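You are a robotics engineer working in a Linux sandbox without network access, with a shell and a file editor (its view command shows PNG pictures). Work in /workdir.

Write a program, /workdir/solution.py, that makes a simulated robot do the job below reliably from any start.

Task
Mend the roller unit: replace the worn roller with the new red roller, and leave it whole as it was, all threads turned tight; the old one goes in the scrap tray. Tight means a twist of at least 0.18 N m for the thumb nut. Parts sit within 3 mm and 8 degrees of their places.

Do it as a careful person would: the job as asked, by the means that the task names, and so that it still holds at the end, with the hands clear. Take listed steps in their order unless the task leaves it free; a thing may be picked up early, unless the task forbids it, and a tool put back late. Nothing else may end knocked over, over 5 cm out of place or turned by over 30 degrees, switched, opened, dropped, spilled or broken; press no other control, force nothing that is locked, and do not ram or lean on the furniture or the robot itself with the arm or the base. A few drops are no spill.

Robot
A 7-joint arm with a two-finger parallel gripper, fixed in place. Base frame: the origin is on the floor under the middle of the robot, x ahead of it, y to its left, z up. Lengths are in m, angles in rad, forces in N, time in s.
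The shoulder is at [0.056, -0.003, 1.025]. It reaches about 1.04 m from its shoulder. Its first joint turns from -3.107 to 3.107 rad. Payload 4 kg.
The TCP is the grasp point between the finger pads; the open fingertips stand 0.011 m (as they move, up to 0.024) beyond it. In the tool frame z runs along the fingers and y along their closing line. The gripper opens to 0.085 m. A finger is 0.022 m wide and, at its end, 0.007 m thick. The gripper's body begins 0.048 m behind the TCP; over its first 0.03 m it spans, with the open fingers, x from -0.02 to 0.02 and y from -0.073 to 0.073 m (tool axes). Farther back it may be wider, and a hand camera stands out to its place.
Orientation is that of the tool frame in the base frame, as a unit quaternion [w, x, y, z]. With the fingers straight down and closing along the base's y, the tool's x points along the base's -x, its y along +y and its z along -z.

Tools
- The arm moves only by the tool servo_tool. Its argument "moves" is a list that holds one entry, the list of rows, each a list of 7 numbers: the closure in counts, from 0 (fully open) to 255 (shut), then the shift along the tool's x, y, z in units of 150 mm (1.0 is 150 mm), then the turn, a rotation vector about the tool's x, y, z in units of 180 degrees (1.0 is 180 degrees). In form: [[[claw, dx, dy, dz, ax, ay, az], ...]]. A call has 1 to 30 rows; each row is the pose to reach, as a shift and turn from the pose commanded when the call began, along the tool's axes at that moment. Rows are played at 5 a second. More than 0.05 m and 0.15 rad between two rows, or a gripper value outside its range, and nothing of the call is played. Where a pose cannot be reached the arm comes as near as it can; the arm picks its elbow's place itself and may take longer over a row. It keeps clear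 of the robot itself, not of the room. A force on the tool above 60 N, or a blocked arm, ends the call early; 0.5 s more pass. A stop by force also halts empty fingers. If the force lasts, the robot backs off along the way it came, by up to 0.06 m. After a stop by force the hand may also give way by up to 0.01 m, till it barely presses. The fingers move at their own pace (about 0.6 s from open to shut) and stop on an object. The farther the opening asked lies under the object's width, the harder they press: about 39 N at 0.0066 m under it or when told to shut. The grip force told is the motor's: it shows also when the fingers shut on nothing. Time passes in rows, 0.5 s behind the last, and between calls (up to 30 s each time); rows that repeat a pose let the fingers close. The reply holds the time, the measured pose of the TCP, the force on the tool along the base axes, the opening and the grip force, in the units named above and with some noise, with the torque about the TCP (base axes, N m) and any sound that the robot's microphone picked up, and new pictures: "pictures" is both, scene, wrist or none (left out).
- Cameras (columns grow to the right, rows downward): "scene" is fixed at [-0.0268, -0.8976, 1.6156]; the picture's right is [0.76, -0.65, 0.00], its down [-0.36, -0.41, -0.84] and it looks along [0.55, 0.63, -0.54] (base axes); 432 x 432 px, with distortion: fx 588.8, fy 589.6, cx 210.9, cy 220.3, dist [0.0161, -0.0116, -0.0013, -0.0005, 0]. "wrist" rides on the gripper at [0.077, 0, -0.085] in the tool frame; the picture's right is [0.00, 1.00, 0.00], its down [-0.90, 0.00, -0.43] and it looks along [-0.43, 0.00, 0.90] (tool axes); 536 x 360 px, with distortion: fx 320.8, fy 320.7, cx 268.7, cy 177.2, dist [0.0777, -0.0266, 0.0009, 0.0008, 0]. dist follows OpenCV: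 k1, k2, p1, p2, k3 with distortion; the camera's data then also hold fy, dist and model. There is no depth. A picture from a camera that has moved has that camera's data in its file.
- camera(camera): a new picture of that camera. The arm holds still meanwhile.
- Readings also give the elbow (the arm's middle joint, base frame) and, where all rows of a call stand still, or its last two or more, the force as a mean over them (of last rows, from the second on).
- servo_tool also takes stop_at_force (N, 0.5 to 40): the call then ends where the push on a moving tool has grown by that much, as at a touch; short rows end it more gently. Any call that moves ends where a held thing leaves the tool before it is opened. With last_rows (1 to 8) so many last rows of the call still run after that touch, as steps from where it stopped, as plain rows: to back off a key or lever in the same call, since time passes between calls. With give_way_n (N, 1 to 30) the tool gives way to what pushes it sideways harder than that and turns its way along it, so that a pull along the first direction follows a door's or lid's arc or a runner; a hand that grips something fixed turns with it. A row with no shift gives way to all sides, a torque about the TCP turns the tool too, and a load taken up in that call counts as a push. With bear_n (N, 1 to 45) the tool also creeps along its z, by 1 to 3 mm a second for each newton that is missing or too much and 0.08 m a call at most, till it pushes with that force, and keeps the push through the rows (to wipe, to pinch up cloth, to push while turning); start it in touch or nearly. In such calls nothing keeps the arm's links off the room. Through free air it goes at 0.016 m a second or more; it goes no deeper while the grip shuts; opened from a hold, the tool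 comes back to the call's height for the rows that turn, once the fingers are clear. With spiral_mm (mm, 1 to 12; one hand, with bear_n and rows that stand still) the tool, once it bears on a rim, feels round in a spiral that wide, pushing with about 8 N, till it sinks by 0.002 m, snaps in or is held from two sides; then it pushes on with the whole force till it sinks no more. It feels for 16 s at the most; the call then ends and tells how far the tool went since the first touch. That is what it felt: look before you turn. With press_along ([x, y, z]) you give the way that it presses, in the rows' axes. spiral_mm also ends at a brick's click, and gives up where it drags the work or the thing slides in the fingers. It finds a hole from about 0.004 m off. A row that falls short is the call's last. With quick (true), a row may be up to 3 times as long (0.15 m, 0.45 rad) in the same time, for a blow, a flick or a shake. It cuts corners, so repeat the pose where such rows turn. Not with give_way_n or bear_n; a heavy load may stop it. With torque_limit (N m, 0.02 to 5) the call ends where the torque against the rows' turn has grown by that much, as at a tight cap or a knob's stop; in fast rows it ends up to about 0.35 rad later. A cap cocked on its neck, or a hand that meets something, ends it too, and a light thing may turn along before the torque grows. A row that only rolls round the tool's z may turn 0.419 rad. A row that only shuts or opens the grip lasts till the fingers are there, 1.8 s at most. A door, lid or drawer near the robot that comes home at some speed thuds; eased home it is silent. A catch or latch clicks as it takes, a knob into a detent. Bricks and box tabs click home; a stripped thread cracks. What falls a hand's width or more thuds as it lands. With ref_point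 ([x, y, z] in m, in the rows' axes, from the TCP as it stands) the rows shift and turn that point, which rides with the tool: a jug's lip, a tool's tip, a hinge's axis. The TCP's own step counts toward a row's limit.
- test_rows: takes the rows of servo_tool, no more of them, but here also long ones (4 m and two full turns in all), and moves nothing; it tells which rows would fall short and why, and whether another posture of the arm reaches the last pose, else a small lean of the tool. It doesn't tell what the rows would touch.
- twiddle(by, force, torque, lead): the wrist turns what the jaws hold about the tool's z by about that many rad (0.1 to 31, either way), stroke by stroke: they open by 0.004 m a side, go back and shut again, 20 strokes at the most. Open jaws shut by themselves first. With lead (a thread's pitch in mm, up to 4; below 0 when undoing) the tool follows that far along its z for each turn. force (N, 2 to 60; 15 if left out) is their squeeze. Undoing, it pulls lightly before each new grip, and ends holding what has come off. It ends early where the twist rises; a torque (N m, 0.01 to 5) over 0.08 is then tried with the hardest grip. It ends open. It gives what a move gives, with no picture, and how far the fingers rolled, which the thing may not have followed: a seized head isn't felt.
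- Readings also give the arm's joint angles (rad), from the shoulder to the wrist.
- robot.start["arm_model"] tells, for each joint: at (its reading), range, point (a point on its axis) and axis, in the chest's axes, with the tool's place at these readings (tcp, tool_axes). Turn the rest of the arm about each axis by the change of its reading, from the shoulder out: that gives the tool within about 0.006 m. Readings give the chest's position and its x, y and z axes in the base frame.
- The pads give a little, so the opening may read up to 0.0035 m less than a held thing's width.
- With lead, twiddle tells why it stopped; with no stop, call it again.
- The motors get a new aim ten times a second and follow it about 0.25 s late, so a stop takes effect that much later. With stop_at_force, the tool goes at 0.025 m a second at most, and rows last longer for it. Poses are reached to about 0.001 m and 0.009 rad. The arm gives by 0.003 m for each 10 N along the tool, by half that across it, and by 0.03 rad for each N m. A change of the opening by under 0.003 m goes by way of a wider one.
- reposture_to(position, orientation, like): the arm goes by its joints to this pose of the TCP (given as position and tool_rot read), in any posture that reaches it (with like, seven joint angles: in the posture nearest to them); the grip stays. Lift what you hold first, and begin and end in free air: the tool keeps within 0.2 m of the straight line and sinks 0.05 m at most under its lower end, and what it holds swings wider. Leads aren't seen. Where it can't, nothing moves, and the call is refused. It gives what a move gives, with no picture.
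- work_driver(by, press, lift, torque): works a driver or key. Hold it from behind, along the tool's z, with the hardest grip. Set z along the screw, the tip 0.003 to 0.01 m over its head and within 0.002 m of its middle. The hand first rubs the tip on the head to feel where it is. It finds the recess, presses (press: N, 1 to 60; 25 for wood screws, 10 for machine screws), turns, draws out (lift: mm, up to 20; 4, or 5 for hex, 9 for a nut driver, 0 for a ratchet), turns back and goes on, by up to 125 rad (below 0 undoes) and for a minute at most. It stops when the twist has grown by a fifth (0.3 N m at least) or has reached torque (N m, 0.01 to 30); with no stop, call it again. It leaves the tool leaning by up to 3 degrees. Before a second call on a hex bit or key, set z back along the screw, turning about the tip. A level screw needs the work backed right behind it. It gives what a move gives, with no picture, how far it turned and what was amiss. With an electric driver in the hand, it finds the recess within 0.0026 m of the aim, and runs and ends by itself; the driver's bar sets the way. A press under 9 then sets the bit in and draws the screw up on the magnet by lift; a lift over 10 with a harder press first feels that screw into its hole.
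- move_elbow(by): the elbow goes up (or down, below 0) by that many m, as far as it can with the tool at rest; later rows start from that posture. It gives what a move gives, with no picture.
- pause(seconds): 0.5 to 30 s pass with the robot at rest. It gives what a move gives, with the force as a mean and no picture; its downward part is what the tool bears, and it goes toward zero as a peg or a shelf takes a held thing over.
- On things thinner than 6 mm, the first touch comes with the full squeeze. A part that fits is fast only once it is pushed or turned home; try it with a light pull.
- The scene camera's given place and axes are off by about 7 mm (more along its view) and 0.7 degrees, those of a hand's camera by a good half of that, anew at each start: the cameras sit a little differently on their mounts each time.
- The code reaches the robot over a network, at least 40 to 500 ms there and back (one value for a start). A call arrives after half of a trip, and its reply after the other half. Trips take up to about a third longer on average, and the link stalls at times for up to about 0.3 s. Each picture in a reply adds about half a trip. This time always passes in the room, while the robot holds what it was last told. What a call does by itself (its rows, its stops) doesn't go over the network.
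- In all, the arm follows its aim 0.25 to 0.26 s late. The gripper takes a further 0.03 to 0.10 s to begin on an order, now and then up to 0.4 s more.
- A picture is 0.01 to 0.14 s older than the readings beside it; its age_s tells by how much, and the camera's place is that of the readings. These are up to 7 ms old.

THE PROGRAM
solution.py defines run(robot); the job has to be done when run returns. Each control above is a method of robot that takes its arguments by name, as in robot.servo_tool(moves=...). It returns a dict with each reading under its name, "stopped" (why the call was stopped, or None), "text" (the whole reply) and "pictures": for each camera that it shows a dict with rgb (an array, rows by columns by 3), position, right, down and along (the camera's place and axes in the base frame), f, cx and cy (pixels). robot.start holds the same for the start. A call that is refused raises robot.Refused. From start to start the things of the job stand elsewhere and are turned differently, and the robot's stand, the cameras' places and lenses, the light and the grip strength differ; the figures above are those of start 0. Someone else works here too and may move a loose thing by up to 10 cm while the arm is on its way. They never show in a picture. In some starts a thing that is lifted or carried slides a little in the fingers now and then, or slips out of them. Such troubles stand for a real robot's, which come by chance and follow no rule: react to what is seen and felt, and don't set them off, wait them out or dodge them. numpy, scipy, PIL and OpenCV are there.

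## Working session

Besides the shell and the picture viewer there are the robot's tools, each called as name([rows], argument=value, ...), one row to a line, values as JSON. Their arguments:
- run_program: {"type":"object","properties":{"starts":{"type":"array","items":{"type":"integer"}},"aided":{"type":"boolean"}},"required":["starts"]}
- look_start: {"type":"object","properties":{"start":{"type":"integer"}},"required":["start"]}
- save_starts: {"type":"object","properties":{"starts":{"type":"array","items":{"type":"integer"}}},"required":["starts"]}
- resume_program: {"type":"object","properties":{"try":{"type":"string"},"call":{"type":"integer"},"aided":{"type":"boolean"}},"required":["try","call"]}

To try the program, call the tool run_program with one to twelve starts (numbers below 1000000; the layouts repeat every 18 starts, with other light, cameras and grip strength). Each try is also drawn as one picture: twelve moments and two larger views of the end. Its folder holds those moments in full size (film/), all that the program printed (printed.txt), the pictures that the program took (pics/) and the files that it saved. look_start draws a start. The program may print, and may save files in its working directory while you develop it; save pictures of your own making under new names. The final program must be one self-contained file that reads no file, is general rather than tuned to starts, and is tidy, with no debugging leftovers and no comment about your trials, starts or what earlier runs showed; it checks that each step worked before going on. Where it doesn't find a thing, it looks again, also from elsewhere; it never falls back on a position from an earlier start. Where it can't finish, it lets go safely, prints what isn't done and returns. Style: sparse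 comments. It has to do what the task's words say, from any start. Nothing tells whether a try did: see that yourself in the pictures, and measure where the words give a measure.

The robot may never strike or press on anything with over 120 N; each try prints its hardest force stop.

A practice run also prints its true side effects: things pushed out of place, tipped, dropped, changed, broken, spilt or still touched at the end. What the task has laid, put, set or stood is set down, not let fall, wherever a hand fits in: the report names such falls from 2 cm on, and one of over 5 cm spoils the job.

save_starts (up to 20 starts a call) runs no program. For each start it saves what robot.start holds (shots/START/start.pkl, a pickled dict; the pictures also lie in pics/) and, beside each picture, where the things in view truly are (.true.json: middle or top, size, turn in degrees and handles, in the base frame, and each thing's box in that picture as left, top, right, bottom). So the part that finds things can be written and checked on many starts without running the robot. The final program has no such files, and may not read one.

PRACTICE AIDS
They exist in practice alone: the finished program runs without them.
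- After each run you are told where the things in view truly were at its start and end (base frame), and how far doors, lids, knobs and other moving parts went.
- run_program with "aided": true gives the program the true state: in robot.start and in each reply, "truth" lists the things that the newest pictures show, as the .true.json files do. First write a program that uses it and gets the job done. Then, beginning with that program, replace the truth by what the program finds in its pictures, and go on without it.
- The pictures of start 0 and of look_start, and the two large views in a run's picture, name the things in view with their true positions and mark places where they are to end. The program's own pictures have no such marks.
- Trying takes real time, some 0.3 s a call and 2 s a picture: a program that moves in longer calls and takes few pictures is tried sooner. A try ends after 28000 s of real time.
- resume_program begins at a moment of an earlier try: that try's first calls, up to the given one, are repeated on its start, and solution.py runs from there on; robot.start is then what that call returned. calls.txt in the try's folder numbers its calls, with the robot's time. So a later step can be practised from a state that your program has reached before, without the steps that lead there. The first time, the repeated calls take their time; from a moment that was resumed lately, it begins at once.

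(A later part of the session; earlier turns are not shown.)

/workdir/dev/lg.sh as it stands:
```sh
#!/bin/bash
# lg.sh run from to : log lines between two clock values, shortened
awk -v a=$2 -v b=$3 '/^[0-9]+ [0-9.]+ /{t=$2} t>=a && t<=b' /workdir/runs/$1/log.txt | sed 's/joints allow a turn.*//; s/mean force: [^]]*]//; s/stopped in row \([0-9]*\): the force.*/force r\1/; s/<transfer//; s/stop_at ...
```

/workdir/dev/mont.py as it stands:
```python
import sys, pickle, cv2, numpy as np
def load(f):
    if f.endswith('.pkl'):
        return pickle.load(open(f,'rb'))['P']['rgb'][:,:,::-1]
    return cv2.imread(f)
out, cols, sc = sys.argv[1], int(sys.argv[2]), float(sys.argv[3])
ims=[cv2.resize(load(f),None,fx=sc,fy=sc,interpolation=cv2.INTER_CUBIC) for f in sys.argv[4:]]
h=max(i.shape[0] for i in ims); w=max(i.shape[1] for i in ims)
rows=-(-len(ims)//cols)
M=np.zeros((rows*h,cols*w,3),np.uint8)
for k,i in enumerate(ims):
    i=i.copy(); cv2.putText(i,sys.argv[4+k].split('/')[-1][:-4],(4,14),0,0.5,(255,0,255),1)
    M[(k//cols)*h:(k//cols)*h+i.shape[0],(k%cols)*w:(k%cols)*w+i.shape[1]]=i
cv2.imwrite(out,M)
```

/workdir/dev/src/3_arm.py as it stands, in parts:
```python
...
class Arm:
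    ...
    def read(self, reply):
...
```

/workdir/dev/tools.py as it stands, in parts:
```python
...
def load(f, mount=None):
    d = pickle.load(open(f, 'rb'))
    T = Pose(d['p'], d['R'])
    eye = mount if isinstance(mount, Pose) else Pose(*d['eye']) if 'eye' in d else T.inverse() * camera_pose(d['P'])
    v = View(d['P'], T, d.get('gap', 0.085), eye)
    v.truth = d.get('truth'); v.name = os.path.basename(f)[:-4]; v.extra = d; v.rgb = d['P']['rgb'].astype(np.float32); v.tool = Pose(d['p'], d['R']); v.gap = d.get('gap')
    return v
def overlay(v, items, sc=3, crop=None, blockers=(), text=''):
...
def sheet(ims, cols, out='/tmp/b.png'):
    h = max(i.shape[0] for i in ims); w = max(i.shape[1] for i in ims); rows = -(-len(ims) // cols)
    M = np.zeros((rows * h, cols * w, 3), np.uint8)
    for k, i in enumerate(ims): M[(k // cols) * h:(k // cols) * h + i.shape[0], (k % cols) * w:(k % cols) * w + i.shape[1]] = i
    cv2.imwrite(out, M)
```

View /tmp/b.png

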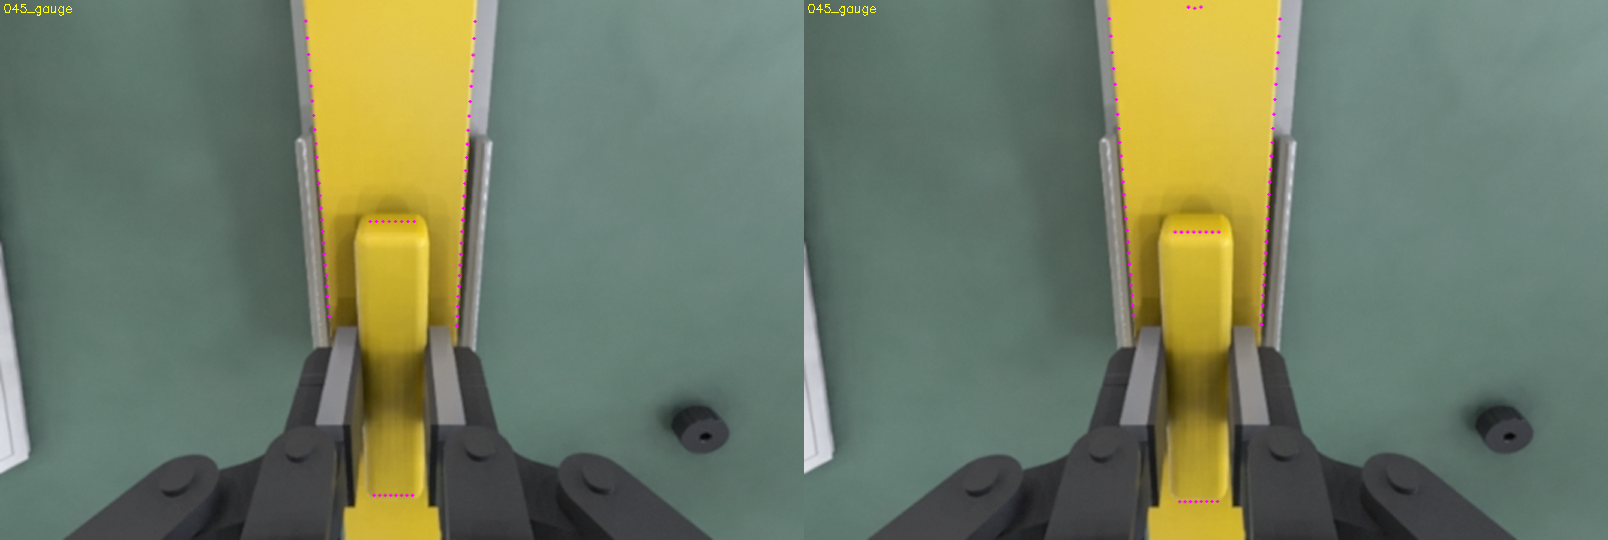

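View /workdir/runs/009_start14/film.png

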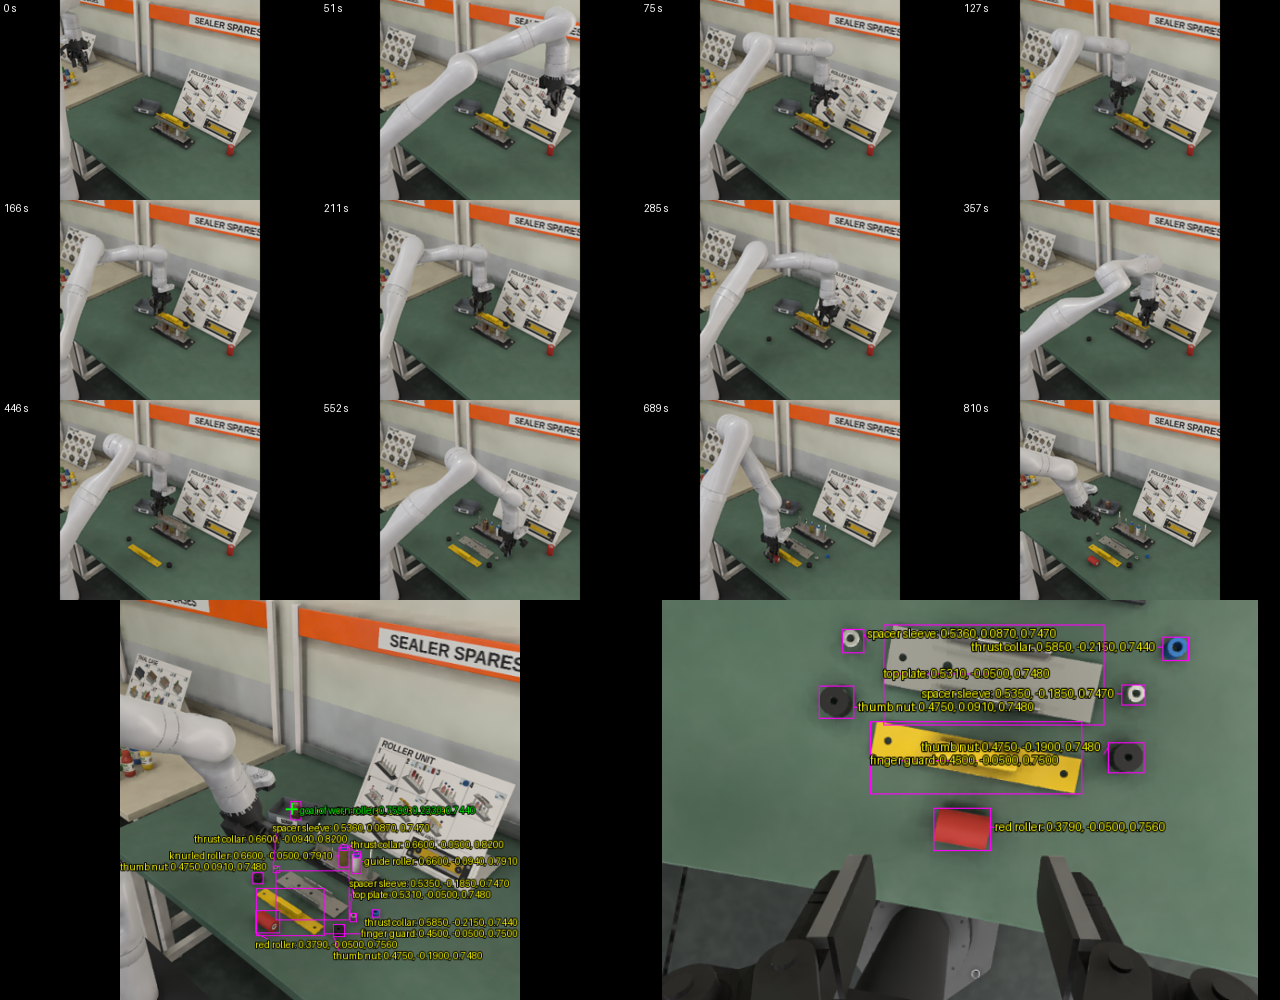

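```bash
cd /workdir; dev/lg.sh 009_start7 936 990 250 | sed 's/\(PIC [^ ]*\).*\(finger guard [^;]*\).*/\1 \2/' | head -40; python3 dev/mont.py /tmp/b.png 2 1 runs/009_start7/film/*11*.png 2>&1 | tail -1; ls runs/009_start7/film runs/009_start7/pics | head -30; grep -h "see_loose red roller" runs/009_start{0,7,12}/log.txt runs/008*/log.txt | cut -c1-100
```

```text
384 937.0 feel<rise<set_down<park 6 {'saf': 20} [0.5008, 0.0007, 0.7964] yaw 1.568 tilt 0.002 F [0.2, -0.8, 0.5] Mz[ -0.03] gap 0.0278 0.1  
385 938.4 fingers<see_loose<locate 2  [0.501, 0.0008, 0.7965] yaw 1.568 tilt 0.002 F [1.5, 0.7, -0.3] Mz[ 0.02] gap 0.0396 0.1   
386 939.9 travel<see_loose<locate 4  [0.5003, 0.0005, 0.821] yaw 1.568 tilt 0.002 F [0.4, -0.1, 0.8] Mz[ 0.01] gap 0.0396 0.1  
387 940.8 look<see_loose<locate 1  [0.5003, 0.0005, 0.8209] yaw 1.568 tilt 0.002 F [1.2, -0.1, -0.2] Mz[ -0.02] gap 0.0396 0.0   
   PIC 053_see_loose finger guard [0.5, 0.0, 0.75] y-90.0 t0
     ev see_loose finger guard 0.96 [4.999e-01 3.000e-04 7.400e-01] h 1.568 up 1.00
388 942.4 fingers<close_on<pick 2  [0.5003, 0.0005, 0.821] yaw 1.568 tilt 0.002 F [1.1, 0.7, 0.5] Mz[ 0.02] gap 0.0296 0.0   
389 945.8 feel<close_on<pick 13 {'saf': 6} [0.4988, -0.0002, 0.7703] yaw 1.568 tilt 0.002 F [0.0, 0.0, 1.2] Mz[ -0.02] gap 0.0296 0.1  
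390 946.7 settle<close_on<pick 1  [0.4997, 0.0006, 0.7706] yaw 1.568 tilt 0.002 F [0.5, 0.5, 0.8] Mz[ 0.04] gap 0.0296 0.0  
391 948.0 fingers<close_on<pick 2  [0.4997, 0.0005, 0.7705] yaw 1.568 tilt 0.002 F [0.6, 1.3, 0.6] Mz[ 0.0] gap 0.016 40.0   
392 950.0 feel<lift<pick 6 {'saf': 8} [0.4996, 0.0005, 0.7912] yaw 1.568 tilt 0.002 F [0.1, 0.1, 0.2] Mz[ 0.02] gap 0.016 39.6  
393 954.2 travel<insert 16  [0.7094, 0.0004, 0.897] yaw 1.576 tilt 0.006 F [1.2, 0.0, -0.4] Mz[ -0.01] gap 0.0 31.6 STOP stopped in row 16: the held thing left the tool; the commanded pose is now the measured one 
## 954 finger guard: it slipped out of the fingers
394 955.9 fingers<see_on_studs<locate 2  [0.7092, 0.0005, 0.8967] yaw 1.576 tilt 0.006 F [-0.2, 0.4, 1.0] Mz[ -0.02] gap 0.0298 0.2   
395 957.5 travel<see_on_studs<locate 4  [0.7098, 0.0001, 0.9104] yaw 1.576 tilt 0.006 F [0.1, -0.4, 0.2] Mz[ 0.01] gap 0.0298 0.1  
396 958.4 look<see_on_studs<locate 1  [0.7098, 0.0002, 0.9104] yaw 1.576 tilt 0.006 F [-0.1, -0.4, 0.6] Mz[ -0.01] gap 0.0298 0.0   
   PIC 054_see_on_studs finger guard [0.709, 0.001, 0.845] y-90.0 t110
     ev see_on_studs finger guard 0.06 [7.098e-01 1.000e-04 8.480e-01] h 1.570 up 1.00
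397 964.4 travel<see_on_studs<locate 24  [0.7095, 0.0006, 0.9107] yaw -2.220 tilt 0.004 F [-0.4, -0.3, 0.0] Mz[ 0.02] gap 0.0298 0.0  
398 966.5 travel<see_on_studs<locate 7  [0.7101, 0.0003, 0.9107] yaw -1.576 tilt 0.006 F [0.4, -0.1, -0.5] Mz[ 0.02] gap 0.0298 0.0  
399 967.5 look<see_on_studs<locate 1  [0.7101, 0.0005, 0.9108] yaw -1.576 tilt 0.004 F [0.2, 0.8, -0.3] Mz[ 0.04] gap 0.0298 0.2   
   PIC 055_see_on_studs finger guard [0.709, 0.001, 0.845] y-90.0 t110
     ev see_on_studs finger guard 0.00 [7.102e-01 4.000e-04 8.466e-01] h 1.572 up 1.00
400 969.3 fingers<lookouts<locate 2  [0.7102, 0.0005, 0.9109] yaw -1.568 tilt 0.004 F [0.3, 0.0, 0.4] Mz[ 0.01] gap 0.085 0.1   
401 975.0 travel<lookouts<locate 24  [0.7097, 0.0001, 0.9354] yaw 2.229 tilt 0.004 F [0.7, -0.5, 0.1] Mz[ -0.03] gap 0.085 0.1  
402 977.1 travel<lookouts<locate 7  [0.7081, -0.0001, 0.9395] yaw 1.568 tilt 0.003 F [0.3, 0.1, 0.9] Mz[ 0.05] gap 0.085 0.1  
403 978.0 look<lookouts<locate 1  [0.708, -0.0002, 0.9393] yaw 1.571 tilt 0.004 F [0.3, -0.4, 0.2] Mz[ -0.01] gap 0.085 0.1   
   PIC 056_lookouts finger guard [0.709, 0.001, 0.845] y-90.0 t110
404 984.0 travel<lookouts<locate 24  [0.7091, -0.0003, 0.9394] yaw -2.215 tilt 0.004 F [-0.7, -0.8, -0.9] Mz[ 0.01] gap 0.085 0.0  
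405 986.2 travel<lookouts<locate 7  [0.7097, 0.0006, 0.9405] yaw -1.574 tilt 0.003 F [-0.3, 0.0, -0.6] Mz[ 0.06] gap 0.085 0.1  
406 987.1 look<lookouts<locate 1  [0.7098, 0.0006, 0.9406] yaw -1.574 tilt 0.000 F [-0.5, 0.1, -0.3] Mz[ 0.02] gap 0.085 0.0   
   PIC 057_lookouts finger guard [0.709, 0.001, 0.845] y-90.0 t110
runs/009_start7/film:
00_0s.png
01_70s.png
02_96s.png
03_181s.png
04_228s.png
05_322s.png
06_408s.png
07_560s.png
08_698s.png
09_965s.png
10_1128s.png
11_1270s.png

runs/009_start7/pics:
000_scene.json
000_scene.png
000_wrist.json
000_wrist.png
004_wrist.json
004_wrist.png
007_wrist.json
007_wrist.png
009_wrist.json
009_wrist.png
012_wrist.json
012_wrist.png
014_wrist.json
014_wrist.png
029_wrist.json
   PIC 013_see_loose red roller [0.772, -0.369, 0.765] y7.0 t0; top plate [0.71, -0.15, 0.834] y-90.
   PIC 014_see_loose red roller [0.772, -0.369, 0.765] y7.0 t0; top plate [0.71, -0.15, 0.834] y-90.
   PIC 015_see_loose red roller [0.772, -0.369, 0.765] y7.0 t0; top plate [0.71, -0.15, 0.834] y-90.
   PIC 016_see_loose red roller [0.772, -0.369, 0.765] y7.0 t0; top plate [0.71, -0.15, 0.834] y-90.
   PIC 018_see_loose red roller [0.772, -0.369, 0.765] y7.0 t0; top plate [0.71, -0.15, 0.834] y-90.
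   PIC 019_see_loose red roller [0.772, -0.369, 0.765] y7.0 t0; top plate [0.71, -0.15, 0.834] y-90.
   PIC 020_see_loose red roller [0.772, -0.369, 0.765] y7.0 t0; top plate [0.71, -0.15, 0.834] y-90.
   PIC 022_see_loose red roller [0.772, -0.369, 0.765] y7.0 t0; top plate [0.71, -0.15, 0.834] y-90.
   PIC 024_see_loose red roller [0.772, -0.369, 0.765] y7.0 t0; top plate [0.71, -0.15, 0.834] y-90.
   PIC 026_see_loose red roller [0.772, -0.369, 0.765] y7.0 t0; top plate [0.71, -0.15, 0.834] y-90.
   PIC 028_see_loose red roller [0.772, -0.369, 0.765] y7.0 t0; top plate [0.71, -0.15, 0.834] y-90.
   PIC 030_see_loose red roller [0.772, -0.369, 0.765] y7.0 t0; top plate [0.71, -0.15, 0.834] y-90.
   PIC 032_see_loose red roller [0.772, -0.369, 0.765] y7.0 t0; top plate [0.468, -0.026, 0.748] y-9
   PIC 035_see_loose red roller [0.772, -0.369, 0.765] y7.0 t0; thrust collar [0.636, -0.317, 0.744]
   PIC 038_see_loose red roller [0.772, -0.369, 0.765] y7.0 t0; top plate [0.468, -0.026, 0.748] y-9
   PIC 039_see_loose red roller [0.772, -0.369, 0.765] y7.0 t0; top plate [0.468, -0.026, 0.748] y-9
     ev see_loose red roller 0.95 [ 0.772  -0.369   0.7401] h 0.136 up 1.00
   PIC 040_see_loose red roller [0.593, -0.15, 0.765] y-23.0 t0; top plate [0.468, -0.026, 0.748] y-
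     ev see_loose red roller 0.91 [ 0.5921 -0.1507  0.7401] h 1.570 up 1.00
   PIC 043_see_loose red roller [0.71, -0.106, 0.791] y-24.0 t0; thrust collar [0.636, -0.317, 0.744
   PIC 046_see_loose red roller [0.71, -0.106, 0.791] y-24.0 t0; top plate [0.468, -0.026, 0.748] y-
   PIC 049_see_loose red roller [0.71, -0.106, 0.791] y-24.0 t0; top plate [0.71, -0.15, 0.834] y-90
   PIC 051_see_loose red roller [0.71, -0.106, 0.791] y-24.0 t0; top plate [0.71, -0.15, 0.834] y-90
   PIC 053_see_loose red roller [0.71, -0.106, 0.791] y-24.0 t0; top plate [0.71, -0.15, 0.834] y-90
   PIC 056_see_loose red roller [0.71, -0.106, 0.791] y-24.0 t0; top plate [0.71, -0.15, 0.834] y-90
   PIC 059_see_loose red roller [0.71, -0.106, 0.791] y-24.0 t0; top plate [0.71, -0.15, 0.834] y-90
   PIC 061_see_loose red roller [0.71, -0.106, 0.791] y-24.0 t0; top plate [0.71, -0.15, 0.834] y-90
   PIC 063_see_loose red roller [0.71, -0.106, 0.791] y-24.0 t0; top plate [0.71, -0.15, 0.834] y-90
   PIC 065_see_loose red roller [0.71, -0.106, 0.791] y-24.0 t0; top plate [0.71, -0.15, 0.834] y-90
   PIC 067_see_loose red roller [0.71, -0.106, 0.791] y-24.0 t0; top plate [0.71, -0.15, 0.834] y-90
   PIC 069_see_loose red roller [0.71, -0.106, 0.791] y-24.0 t0; top plate [0.71, -0.15, 0.834] y-90
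   PIC 071_see_loose red roller [0.71, -0.106, 0.791] y-24.0 t0; top plate [0.71, -0.15, 0.834] y-90
   PIC 073_see_loose red roller [0.71, -0.106, 0.791] y-24.0 t0; top plate [0.71, -0.15, 0.834] y-90
   PIC 075_see_loose red roller [0.71, -0.106, 0.791] y-24.0 t0; top plate [0.71, -0.15, 0.834] y-90
   PIC 078_see_loose red roller [0.71, -0.106, 0.791] y-24.0 t0; top plate [0.71, -0.15, 0.834] y-90
   PIC 080_see_loose red roller [0.71, -0.106, 0.791] y-24.0 t0; top plate [0.71, -0.15, 0.834] y-90
   PIC 083_see_loose red roller [0.71, -0.106, 0.791] y-24.0 t0; top plate [0.71, -0.15, 0.834] y-90
   PIC 012_see_loose red roller [0.725, -0.272, 0.765] y-75.0 t0; top plate [0.71, 0.0, 0.834] y-90.
   PIC 014_see_loose red roller [0.725, -0.272, 0.765] y-75.0 t0; top plate [0.71, 0.0, 0.834] y-90.
   PIC 016_see_loose red roller [0.725, -0.272, 0.765] y-75.0 t0; top plate [0.71, 0.0, 0.834] y-90.
   PIC 018_see_loose red roller [0.725, -0.272, 0.765] y-75.0 t0; top plate [0.71, 0.0, 0.834] y-90.
   PIC 020_see_loose red roller [0.725, -0.272, 0.765] y-75.0 t0; top plate [0.71, 0.0, 0.834] y-90.
   PIC 022_see_loose red roller [0.725, -0.272, 0.765] y-75.0 t0; top plate [0.58, -0.001, 0.748] y-
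   PIC 025_see_loose red roller [0.725, -0.272, 0.765] y-75.0 t0; thrust collar [0.635, -0.165, 0.74
   PIC 028_see_loose red roller [0.725, -0.272, 0.765] y-75.0 t0; top plate [0.58, -0.001, 0.748] y-
   PIC 029_see_loose red roller [0.725, -0.272, 0.765] y-75.0 t0; top plate [0.58, -0.001, 0.748] y-
     ev see_loose red roller 0.91 [ 0.7245 -0.2719  0.74  ] h 0.001 up 1.00
   PIC 030_see_loose red roller [0.442, 0.0, 0.765] y-75.0 t0; top plate [0.58, -0.001, 0.748] y-90.
     ev see_loose red roller 0.92 [0.4421 0.     0.74  ] h 1.566 up 1.00
   PIC 033_see_loose red roller [0.71, 0.044, 0.791] y-75.0 t0; thrust collar [0.635, -0.165, 0.744]
   PIC 036_see_loose red roller [0.71, 0.044, 0.791] y-75.0 t0; top plate [0.58, -0.001, 0.748] y-90
   PIC 039_see_loose red roller [0.71, 0.044, 0.791] y-75.0 t0; top plate [0.71, 0.0, 0.834] y-90.0 
   PIC 042_see_loose red roller [0.71, 0.044, 0.791] y-75.0 t0; top plate [0.71, 0.0, 0.834] y-90.0 
   PIC 045_see_loose red roller [0.71, 0.044, 0.791] y-75.0 t0; top plate [0.71, 0.0, 0.834] y-90.0 
   PIC 047_see_loose red roller [0.71, 0.044, 0.791] y-75.0 t0; top plate [0.71, 0.0, 0.834] y-90.0 
   PIC 049_see_loose red roller [0.71, 0.044, 0.791] y-75.0 t0; top plate [0.71, 0.0, 0.834] y-90.0 
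   PIC 051_see_loose red roller [0.71, 0.044, 0.791] y-75.0 t0; top plate [0.71, 0.0, 0.834] y-90.0 
   PIC 053_see_loose red roller [0.71, 0.044, 0.791] y-75.0 t0; top plate [0.71, 0.0, 0.834] y-90.0 
   PIC 012_see_loose red roller [0.771, 0.023, 0.765] y121.0 t0; top plate [0.66, -0.1, 0.834] y-90.
   PIC 014_see_loose red roller [0.771, 0.023, 0.765] y121.0 t0; top plate [0.66, -0.1, 0.834] y-90.
   PIC 016_see_loose red roller [0.771, 0.023, 0.765] y121.0 t0; top plate [0.66, -0.1, 0.834] y-90.
   PIC 018_see_loose red roller [0.771, 0.023, 0.765] y121.0 t0; top plate [0.66, -0.1, 0.834] y-90.
   PIC 020_see_loose red roller [0.771, 0.023, 0.765] y121.0 t0; top plate [0.66, -0.1, 0.834] y-90.
   PIC 022_see_loose red roller [0.771, 0.023, 0.765] y121.0 t0; top plate [0.53, -0.101, 0.748] y-9
   PIC 025_see_loose red roller [0.771, 0.023, 0.765] y121.0 t0; thrust collar [0.585, -0.266, 0.744
   PIC 028_see_loose red roller [0.771, 0.023, 0.765] y121.0 t0; top plate [0.53, -0.101, 0.748] y-9
   PIC 029_see_loose red roller [0.771, 0.023, 0.765] y121.0 t0; top plate [0.53, -0.101, 0.748] y-9
     ev see_loose red roller 0.91 [0.7707 0.0229 0.7399] h -0.060 up 1.00
   PIC 032_see_loose red roller [0.66, -0.056, 0.791] y121.0 t0; thrust collar [0.585, -0.266, 0.744
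   PIC 035_see_loose red roller [0.66, -0.056, 0.791] y121.0 t0; top plate [0.53, -0.101, 0.748] y-9
   PIC 038_see_loose red roller [0.66, -0.056, 0.791] y121.0 t0; top plate [0.661, -0.1, 0.834] y-90
   PIC 041_see_loose red roller [0.66, -0.056, 0.791] y121.0 t0; top plate [0.661, -0.1, 0.834] y-90
   PIC 044_see_loose red roller [0.66, -0.056, 0.791] y121.0 t0; top plate [0.661, -0.1, 0.834] y-90
   PIC 046_see_loose red roller [0.66, -0.056, 0.791] y121.0 t0; top plate [0.661, -0.1, 0.834] y-90
   PIC 049_see_loose red roller [0.66, -0.056, 0.791] y121.0 t0; top plate [0.661, -0.1, 0.834] y-90
   PIC 052_see_loose red roller [0.66, -0.056, 0.791] y121.0 t0; top plate [0.661, -0.1, 0.834] y-90
   PIC 054_see_loose red roller [0.66, -0.056, 0.791] y121.0 t0; top plate [0.661, -0.1, 0.834] y-90
   PIC 058_see_loose red roller [0.66, -0.056, 0.791] y121.0 t0; top plate [0.661, -0.1, 0.834] y-90
   PIC 012_see_loose red roller [0.772, -0.369, 0.765] y7.0 t0; top plate [0.71, -0.15, 0.834] y-90.
   PIC 014_see_loose red roller [0.772, -0.369, 0.765] y7.0 t0; top plate [0.71, -0.15, 0.834] y-90.
   PIC 016_see_loose red roller [0.772, -0.369, 0.765] y7.0 t0; top plate [0.71, -0.15, 0.834] y-90.
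   PIC 018_see_loose red roller [0.772, -0.369, 0.765] y7.0 t0; top plate [0.71, -0.15, 0.834] y-90.
   PIC 020_see_loose red roller [0.772, -0.369, 0.765] y7.0 t0; top plate [0.71, -0.15, 0.834] y-90.
   PIC 022_see_loose red roller [0.772, -0.369, 0.765] y7.0 t0; top plate [0.58, -0.151, 0.748] y-90
   PIC 025_see_loose red roller [0.772, -0.369, 0.765] y7.0 t0; thrust collar [0.635, -0.314, 0.744]
   PIC 028_see_loose red roller [0.772, -0.369, 0.765] y7.0 t0; top plate [0.58, -0.151, 0.748] y-90
   PIC 029_see_loose red roller [0.772, -0.369, 0.765] y7.0 t0; thrust collar [0.635, -0.314, 0.744]
     ev see_loose red roller 0.00 [ 0.7722 -0.369   0.7399] h -0.120 up 1.00
   PIC 012_see_loose red roller [0.65, -0.098, 0.765] y138.0 t0; top plate [0.56, -0.15, 0.834] y-90
   PIC 014_see_loose red roller [0.65, -0.098, 0.765] y138.0 t0; top plate [0.56, -0.15, 0.834] y-90
   PIC 016_see_loose red roller [0.65, -0.098, 0.765] y138.0 t0; top plate [0.56, -0.15, 0.834] y-90
   PIC 018_see_loose red roller [0.65, -0.098, 0.765] y138.0 t0; top plate [0.56, -0.15, 0.834] y-90
   PIC 020_see_loose red roller [0.65, -0.098, 0.765] y138.0 t0; top plate [0.56, -0.15, 0.834] y-90
   PIC 022_see_loose red roller [0.65, -0.098, 0.765] y138.0 t0; top plate [0.431, -0.15, 0.748] y-9
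   PIC 025_see_loose red roller [0.65, -0.098, 0.765] y138.0 t0; thrust collar [0.486, -0.314, 0.744
   PIC 028_see_loose red roller [0.65, -0.098, 0.765] y138.0 t0; top plate [0.431, -0.15, 0.748] y-9
   PIC 029_see_loose red roller [0.65, -0.098, 0.765] y138.0 t0; top plate [0.431, -0.15, 0.748] y-9
     ev see_loose red roller 0.91 [ 0.6498 -0.0978  0.74  ] h -0.073 up 1.00
   PIC 032_see_loose red roller [0.56, -0.106, 0.791] y139.0 t0; thrust collar [0.486, -0.314, 0.744
   PIC 035_see_loose red roller [0.56, -0.106, 0.791] y139.0 t0; top plate [0.431, -0.15, 0.748] y-9
   PIC 038_see_loose red roller [0.56, -0.106, 0.791] y139.0 t0; top plate [0.56, -0.151, 0.834] y-9
   PIC 041_see_loose red roller [0.56, -0.106, 0.791] y139.0 t0; top plate [0.56, -0.151, 0.834] y-9
   PIC 044_see_loose red roller [0.56, -0.106, 0.791] y139.0 t0; top plate [0.56, -0.151, 0.834] y-9
   PIC 047_see_loose red roller [0.56, -0.106, 0.791] y139.0 t0; top plate [0.56, -0.151, 0.834] y-9
   PIC 049_see_loose red roller [0.56, -0.106, 0.791] y139.0 t0; top plate [0.56, -0.151, 0.834] y-9
   PIC 052_see_loose red roller [0.56, -0.106, 0.791] y139.0 t0; top plate [0.56, -0.151, 0.834] y-9
   PIC 012_see_loose red roller [0.669, -0.258, 0.765] y137.0 t0; top plate [0.66, -0.05, 0.834] y-9
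   PIC 014_see_loose red roller [0.669, -0.258, 0.765] y137.0 t0; top plate [0.66, -0.05, 0.834] y-9
   PIC 016_see_loose red roller [0.669, -0.258, 0.765] y137.0 t0; top plate [0.66, -0.05, 0.834] y-9
   PIC 018_see_loose red roller [0.669, -0.258, 0.765] y137.0 t0; top plate [0.66, -0.05, 0.834] y-9
   PIC 020_see_loose red roller [0.669, -0.258, 0.765] y137.0 t0; top plate [0.66, -0.05, 0.834] y-9
   PIC 022_see_loose red roller [0.669, -0.258, 0.765] y137.0 t0; top plate [0.531, -0.049, 0.748] y
   PIC 025_see_loose red roller [0.669, -0.258, 0.765] y137.0 t0; thrust collar [0.586, -0.214, 0.74
   PIC 028_see_loose red roller [0.669, -0.258, 0.765] y137.0 t0; top plate [0.531, -0.049, 0.748] y
   PIC 029_see_loose red roller [0.669, -0.258, 0.765] y137.0 t0; thrust collar [0.586, -0.214, 0.74
     ev see_loose red roller 0.93 [ 0.6689 -0.2587  0.7398] h -0.091 up 1.00
   PIC 032_see_loose red roller [0.66, -0.006, 0.791] y137.0 t0; thrust collar [0.586, -0.214, 0.744
   PIC 035_see_loose red roller [0.66, -0.006, 0.791] y136.0 t0; top plate [0.531, -0.049, 0.748] y-
   PIC 038_see_loose red roller [0.66, -0.006, 0.791] y136.0 t0; top plate [0.661, -0.051, 0.834] y-
   PIC 042_see_loose red roller [0.66, -0.006, 0.791] y136.0 t0; top plate [0.661, -0.051, 0.834] y-
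   PIC 046_see_loose red roller [0.66, -0.006, 0.791] y136.0 t0; top plate [0.661, -0.051, 0.834] y-
   PIC 049_see_loose red roller [0.66, -0.006, 0.791] y136.0 t0; top plate [0.661, -0.051, 0.834] y-
   PIC 053_see_loose red roller [0.66, -0.006, 0.791] y136.0 t0; top plate [0.661, -0.051, 0.834] y-
   PIC 056_see_loose red roller [0.66, -0.006, 0.791] y136.0 t0; top plate [0.661, -0.051, 0.834] y-
   PIC 059_see_loose red roller [0.66, -0.006, 0.791] y136.0 t0; top plate [0.661, -0.051, 0.834] y-
   PIC 062_see_loose red roller [0.66, -0.006, 0.791] y136.0 t0; top plate [0.661, -0.051, 0.834] y-
   PIC 012_see_loose red roller [0.639, -0.355, 0.765] y155.0 t0; top plate [0.56, -0.2, 0.834] y-90
   PIC 014_see_loose red roller [0.639, -0.355, 0.765] y155.0 t0; top plate [0.56, -0.2, 0.834] y-90
   PIC 016_see_loose red roller [0.639, -0.355, 0.765] y155.0 t0; top plate [0.56, -0.2, 0.834] y-90
   PIC 018_see_loose red roller [0.639, -0.355, 0.765] y155.0 t0; top plate [0.56, -0.2, 0.834] y-90
   PIC 020_see_loose red roller [0.639, -0.355, 0.765] y155.0 t0; top plate [0.56, -0.2, 0.834] y-90
   PIC 022_see_loose red roller [0.639, -0.355, 0.765] y155.0 t0; top plate [0.679, -0.187, 0.748] y
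   PIC 025_see_loose red roller [0.639, -0.355, 0.765] y155.0 t0; thrust collar [0.485, -0.365, 0.74
   PIC 028_see_loose red roller [0.639, -0.355, 0.765] y155.0 t0; top plate [0.679, -0.187, 0.748] y
   PIC 029_see_loose red roller [0.639, -0.355, 0.765] y155.0 t0; thrust collar [0.485, -0.365, 0.74
     ev see_loose red roller 0.90 [ 0.6385 -0.355   0.7398] h 0.002 up 1.00
   PIC 032_see_loose red roller [0.56, -0.156, 0.791] y156.0 t0; thrust collar [0.485, -0.365, 0.744
   PIC 035_see_loose red roller [0.56, -0.156, 0.791] y156.0 t0; top plate [0.679, -0.187, 0.748] y-
   PIC 038_see_loose red roller [0.56, -0.156, 0.791] y156.0 t0; top plate [0.561, -0.2, 0.834] y-90
   PIC 041_see_loose red roller [0.56, -0.156, 0.791] y156.0 t0; top plate [0.561, -0.2, 0.834] y-90
   PIC 044_see_loose red roller [0.56, -0.156, 0.791] y156.0 t0; top plate [0.561, -0.2, 0.834] y-90
   PIC 047_see_loose red roller [0.56, -0.156, 0.791] y156.0 t0; top plate [0.561, -0.2, 0.834] y-90
   PIC 050_see_loose red roller [0.56, -0.156, 0.791] y156.0 t0; top plate [0.561, -0.2, 0.834] y-90
```

View /workdir/runs/009_start7/film.png

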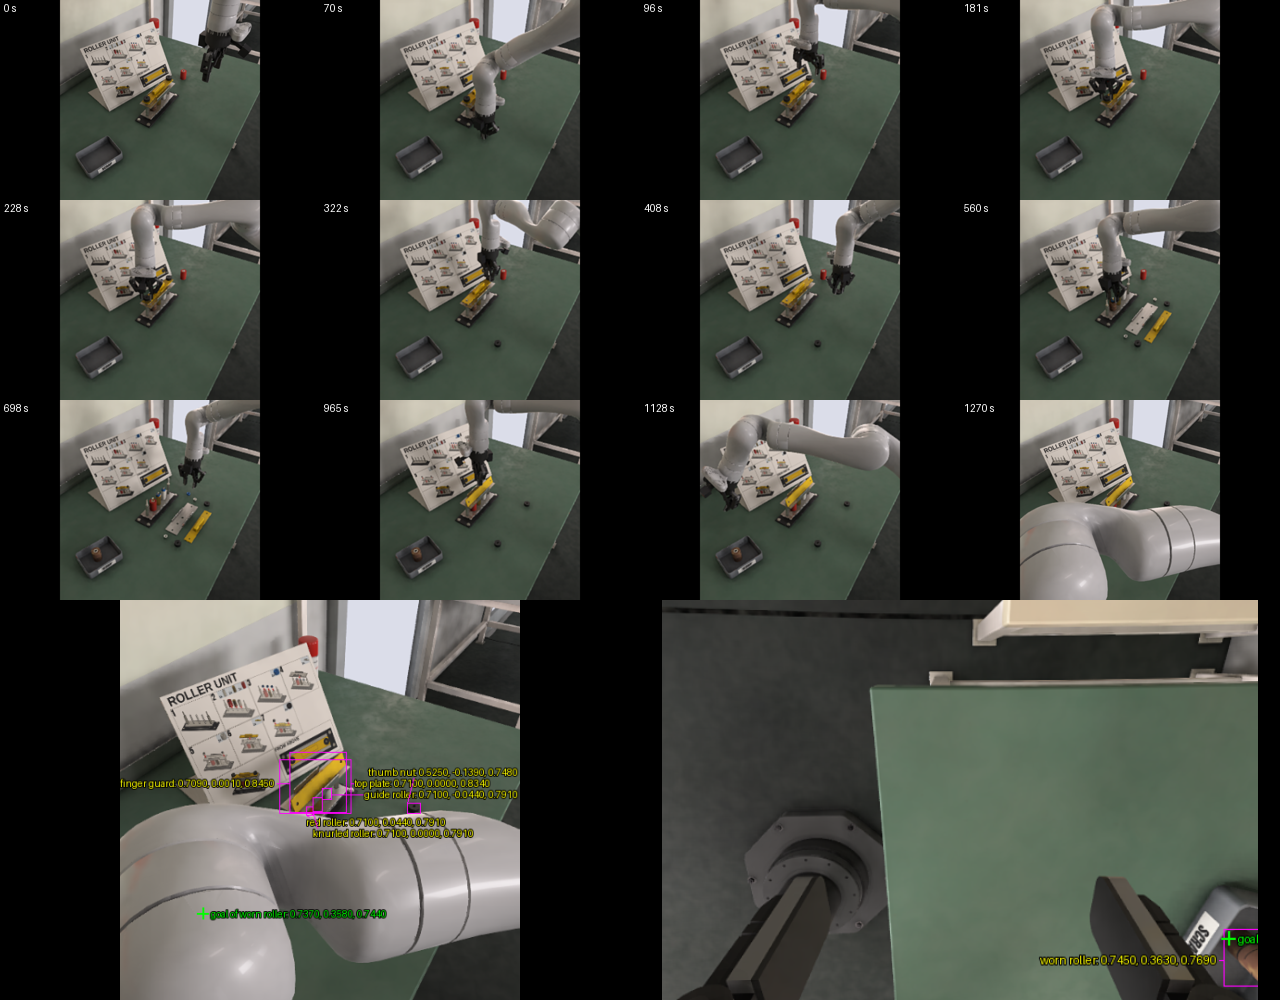

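```bash
cd /workdir; for r in runs/009_start0 runs/009_start7; do grep -B2 -h "left the tool" $r/log.txt | grep -v PIC | sed 's/joints allow.*//; s/ M \[[^]]*\]//; s/ j7 [-0-9.]*//; s/; the commanded.*//' | cut -c1-200; done; grep -A14 "slipped out" runs/009_start0/log.txt | grep -E "^     ev|^##" | cut -c1-110 | head -30; grep "^##" runs/009_start0/log.txt | tail -22 | cut -c1-70 | tail -9; cat /tmp/fp1.txt
```

```text
77 247.4 feel<nut_comes_away<unscrew<pick<transfer 10 {'stop_at_force': 6} [0.7089, -0.0631, 0.8938] yaw -1.321 tilt 0.006 F [-0.3, -0.2, -0.2] gap 0.0273 38.6  
78 248.3 feel<lift<pick<transfer 1 {'stop_at_force': 8} [0.708, -0.0641, 0.8959] yaw -1.321 tilt 0.006 F [0.2, 0.0, -0.6] gap 0.0273 38.4  
79 252.7 travel<set_down<park<transfer 24  [0.6224, -0.0363, 0.8393] yaw -2.943 tilt 0.004 F [-0.7, 0.0, 0.4] gap 0.0 31.0 STOP stopped in row 18: the held thing left the tool
--
340 980.3 fingers<close_on<pick<transfer 2  [0.5838, -0.2873, 0.7672] yaw 1.572 tilt 0.000 F [0.4, 1.1, -0.9] gap 0.015 39.3  mean force: [0.01, 0.18, -0.04] 
341 982.2 feel<lift<pick<transfer 6 {'stop_at_force': 8} [0.5837, -0.2867, 0.7861] yaw 1.572 tilt 0.000 F [-0.3, 0.2, 0.3] gap 0.015 0.0  
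342 985.1 travel<insert<transfer 12  [0.6798, -0.249, 0.8961] yaw 1.574 tilt 0.002 F [-0.2, 2.2, -0.4] gap 0.0 31.2 STOP stopped in row 11: the held thing left the tool
--
599 1595.1 roll<wind_back<screw_on<insert<transfer 11  [0.7098, -0.0621, 0.8843] yaw -1.323 tilt 0.000 F [0.6, -0.3, 0.4] gap 0.0385 0.1  
600 1595.9 wind_back<screw_on<insert<transfer 1  [0.7107, -0.0624, 0.8814] yaw -1.327 tilt 0.000 F [0.0, -0.5, -0.5] gap 0.0385 0.1  
601 1597.9 roll<screw_on<insert<transfer 11 {'torque_limit': 0.12} [0.7112, -0.0607, 0.885] yaw -2.032 tilt 0.002 F [-1.1, 0.8, 0.9] gap 0.0231 0.1 STOP stopped in row 4: the held thing left the tool
--
667 1793.0 roll<wind_back<screw_on<insert<transfer 11  [0.7093, -0.062, 0.8814] yaw -1.321 tilt 0.003 F [-0.1, 0.6, -0.2] gap 0.039 0.0  
668 1793.9 wind_back<screw_on<insert<transfer 1  [0.7087, -0.0629, 0.8825] yaw -1.333 tilt 0.003 F [0.7, 0.2, 0.3] gap 0.039 0.0  
669 1796.3 roll<screw_on<insert<transfer 11 {'torque_limit': 0.12} [0.7102, -0.0616, 0.8842] yaw -2.702 tilt 0.002 F [0.4, 0.6, -0.8] gap 0.0266 0.0 STOP stopped in row 6: the held thing left the tool
391 948.0 fingers<close_on<pick<transfer 2  [0.4997, 0.0005, 0.7705] yaw 1.568 tilt 0.002 F [0.6, 1.3, 0.6] gap 0.016 40.0  mean force: [0.24, -0.03, 0.1] 
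392 950.0 feel<lift<pick<transfer 6 {'stop_at_force': 8} [0.4996, 0.0005, 0.7912] yaw 1.568 tilt 0.002 F [0.1, 0.1, 0.2] gap 0.016 39.6  
393 954.2 travel<insert<transfer 16  [0.7094, 0.0004, 0.897] yaw 1.576 tilt 0.006 F [1.2, 0.0, -0.4] gap 0.0 31.6 STOP stopped in row 16: the held thing left the tool
## 253 left thumb nut: it slipped out of the fingers
     ev sightings left thumb nut 0.66 [0.5736 0.0658 0.7576] h 1.929 up 0.00
     ev sightings left thumb nut 0.68 [0.5648 0.0921 0.7576] h 1.888 up 0.00
     ev sightings left thumb nut 0.64 [0.5869 0.0927 0.7576] h -1.407 up -0.00
     ev sightings left thumb nut 0.68 [0.5573 0.1138 0.7576] h 1.899 up 0.00
     ev see_loose left thumb nut 0.47 [0.558  0.1141 0.7576] h 1.861 up 0.00
     ev sightings left thumb nut 0.55 [0.5556 0.1207 0.7576] h 1.923 up 0.00
## 948 right spacer sleeve: it slipped out of the fingers
     ev sightings right spacer sleeve 0.90 [ 0.5837 -0.2875  0.7401] h -0.000 up 1.00
     ev sightings right spacer sleeve 0.41 [ 0.6826 -0.0855  0.7741] h 1.173 up -0.00
     ev sightings right spacer sleeve 0.50 [ 0.7127 -0.238   0.8391] h 0.680 up 0.00
     ev sightings right spacer sleeve 0.45 [ 0.7078 -0.2419  0.8391] h 0.757 up -0.00
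     ev see_loose right spacer sleeve 0.91 [ 0.5836 -0.2871  0.7401] h -0.000 up 1.00
     ev sightings right spacer sleeve 0.91 [ 0.5836 -0.2871  0.7401] h 0.000 up 1.00
## 985 right spacer sleeve: it slipped out of the fingers
     ev sightings right spacer sleeve 0.88 [ 0.6317 -0.2675  0.7401] h -0.000 up 1.00
     ev sightings right spacer sleeve 0.32 [ 0.6703 -0.0619  0.7551] h 1.567 up -0.00
     ev sightings right spacer sleeve 0.75 [ 0.6701 -0.1041  0.7551] h 1.613 up 0.00
     ev sightings right spacer sleeve 0.72 [ 0.6797 -0.0739  0.8391] h 1.576 up 0.00
     ev sightings right spacer sleeve 0.28 [ 0.6705 -0.0722  0.7551] h 1.567 up -0.00
     ev sightings right spacer sleeve 0.28 [ 0.671  -0.1754  0.7551] h 1.574 up -0.00
     ev sightings right spacer sleeve 0.26 [ 0.6709 -0.1223  0.7551] h 1.534 up -0.00
## 1119 finger guard: it has slid in the fingers
## 1150 finger guard: it has slid in the fingers
## 1180 finger guard: it has slid in the fingers
## 1211 finger guard: it has slid in the fingers
## 1241 finger guard: it has slid in the fingers
## 1271 finger guard: it has slid in the fingers
## 1302 finger guard: it has slid in the fingers
## 1350 done: fit the finger guard
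## 1527 done: fit the right thumb nut
```

```bash
cd /workdir; cat > /tmp/t.py <<'EOF'
exec(open('/workdir/dev/tools.py').read())
sheet([overlay(load(f),[],1.25) for n in ('054','055','056','058') for f in glob.glob(f'runs/009_start7/{n}*.pkl')],2)
EOF
python3 /tmp/t.py
```

```text
(no output)
```

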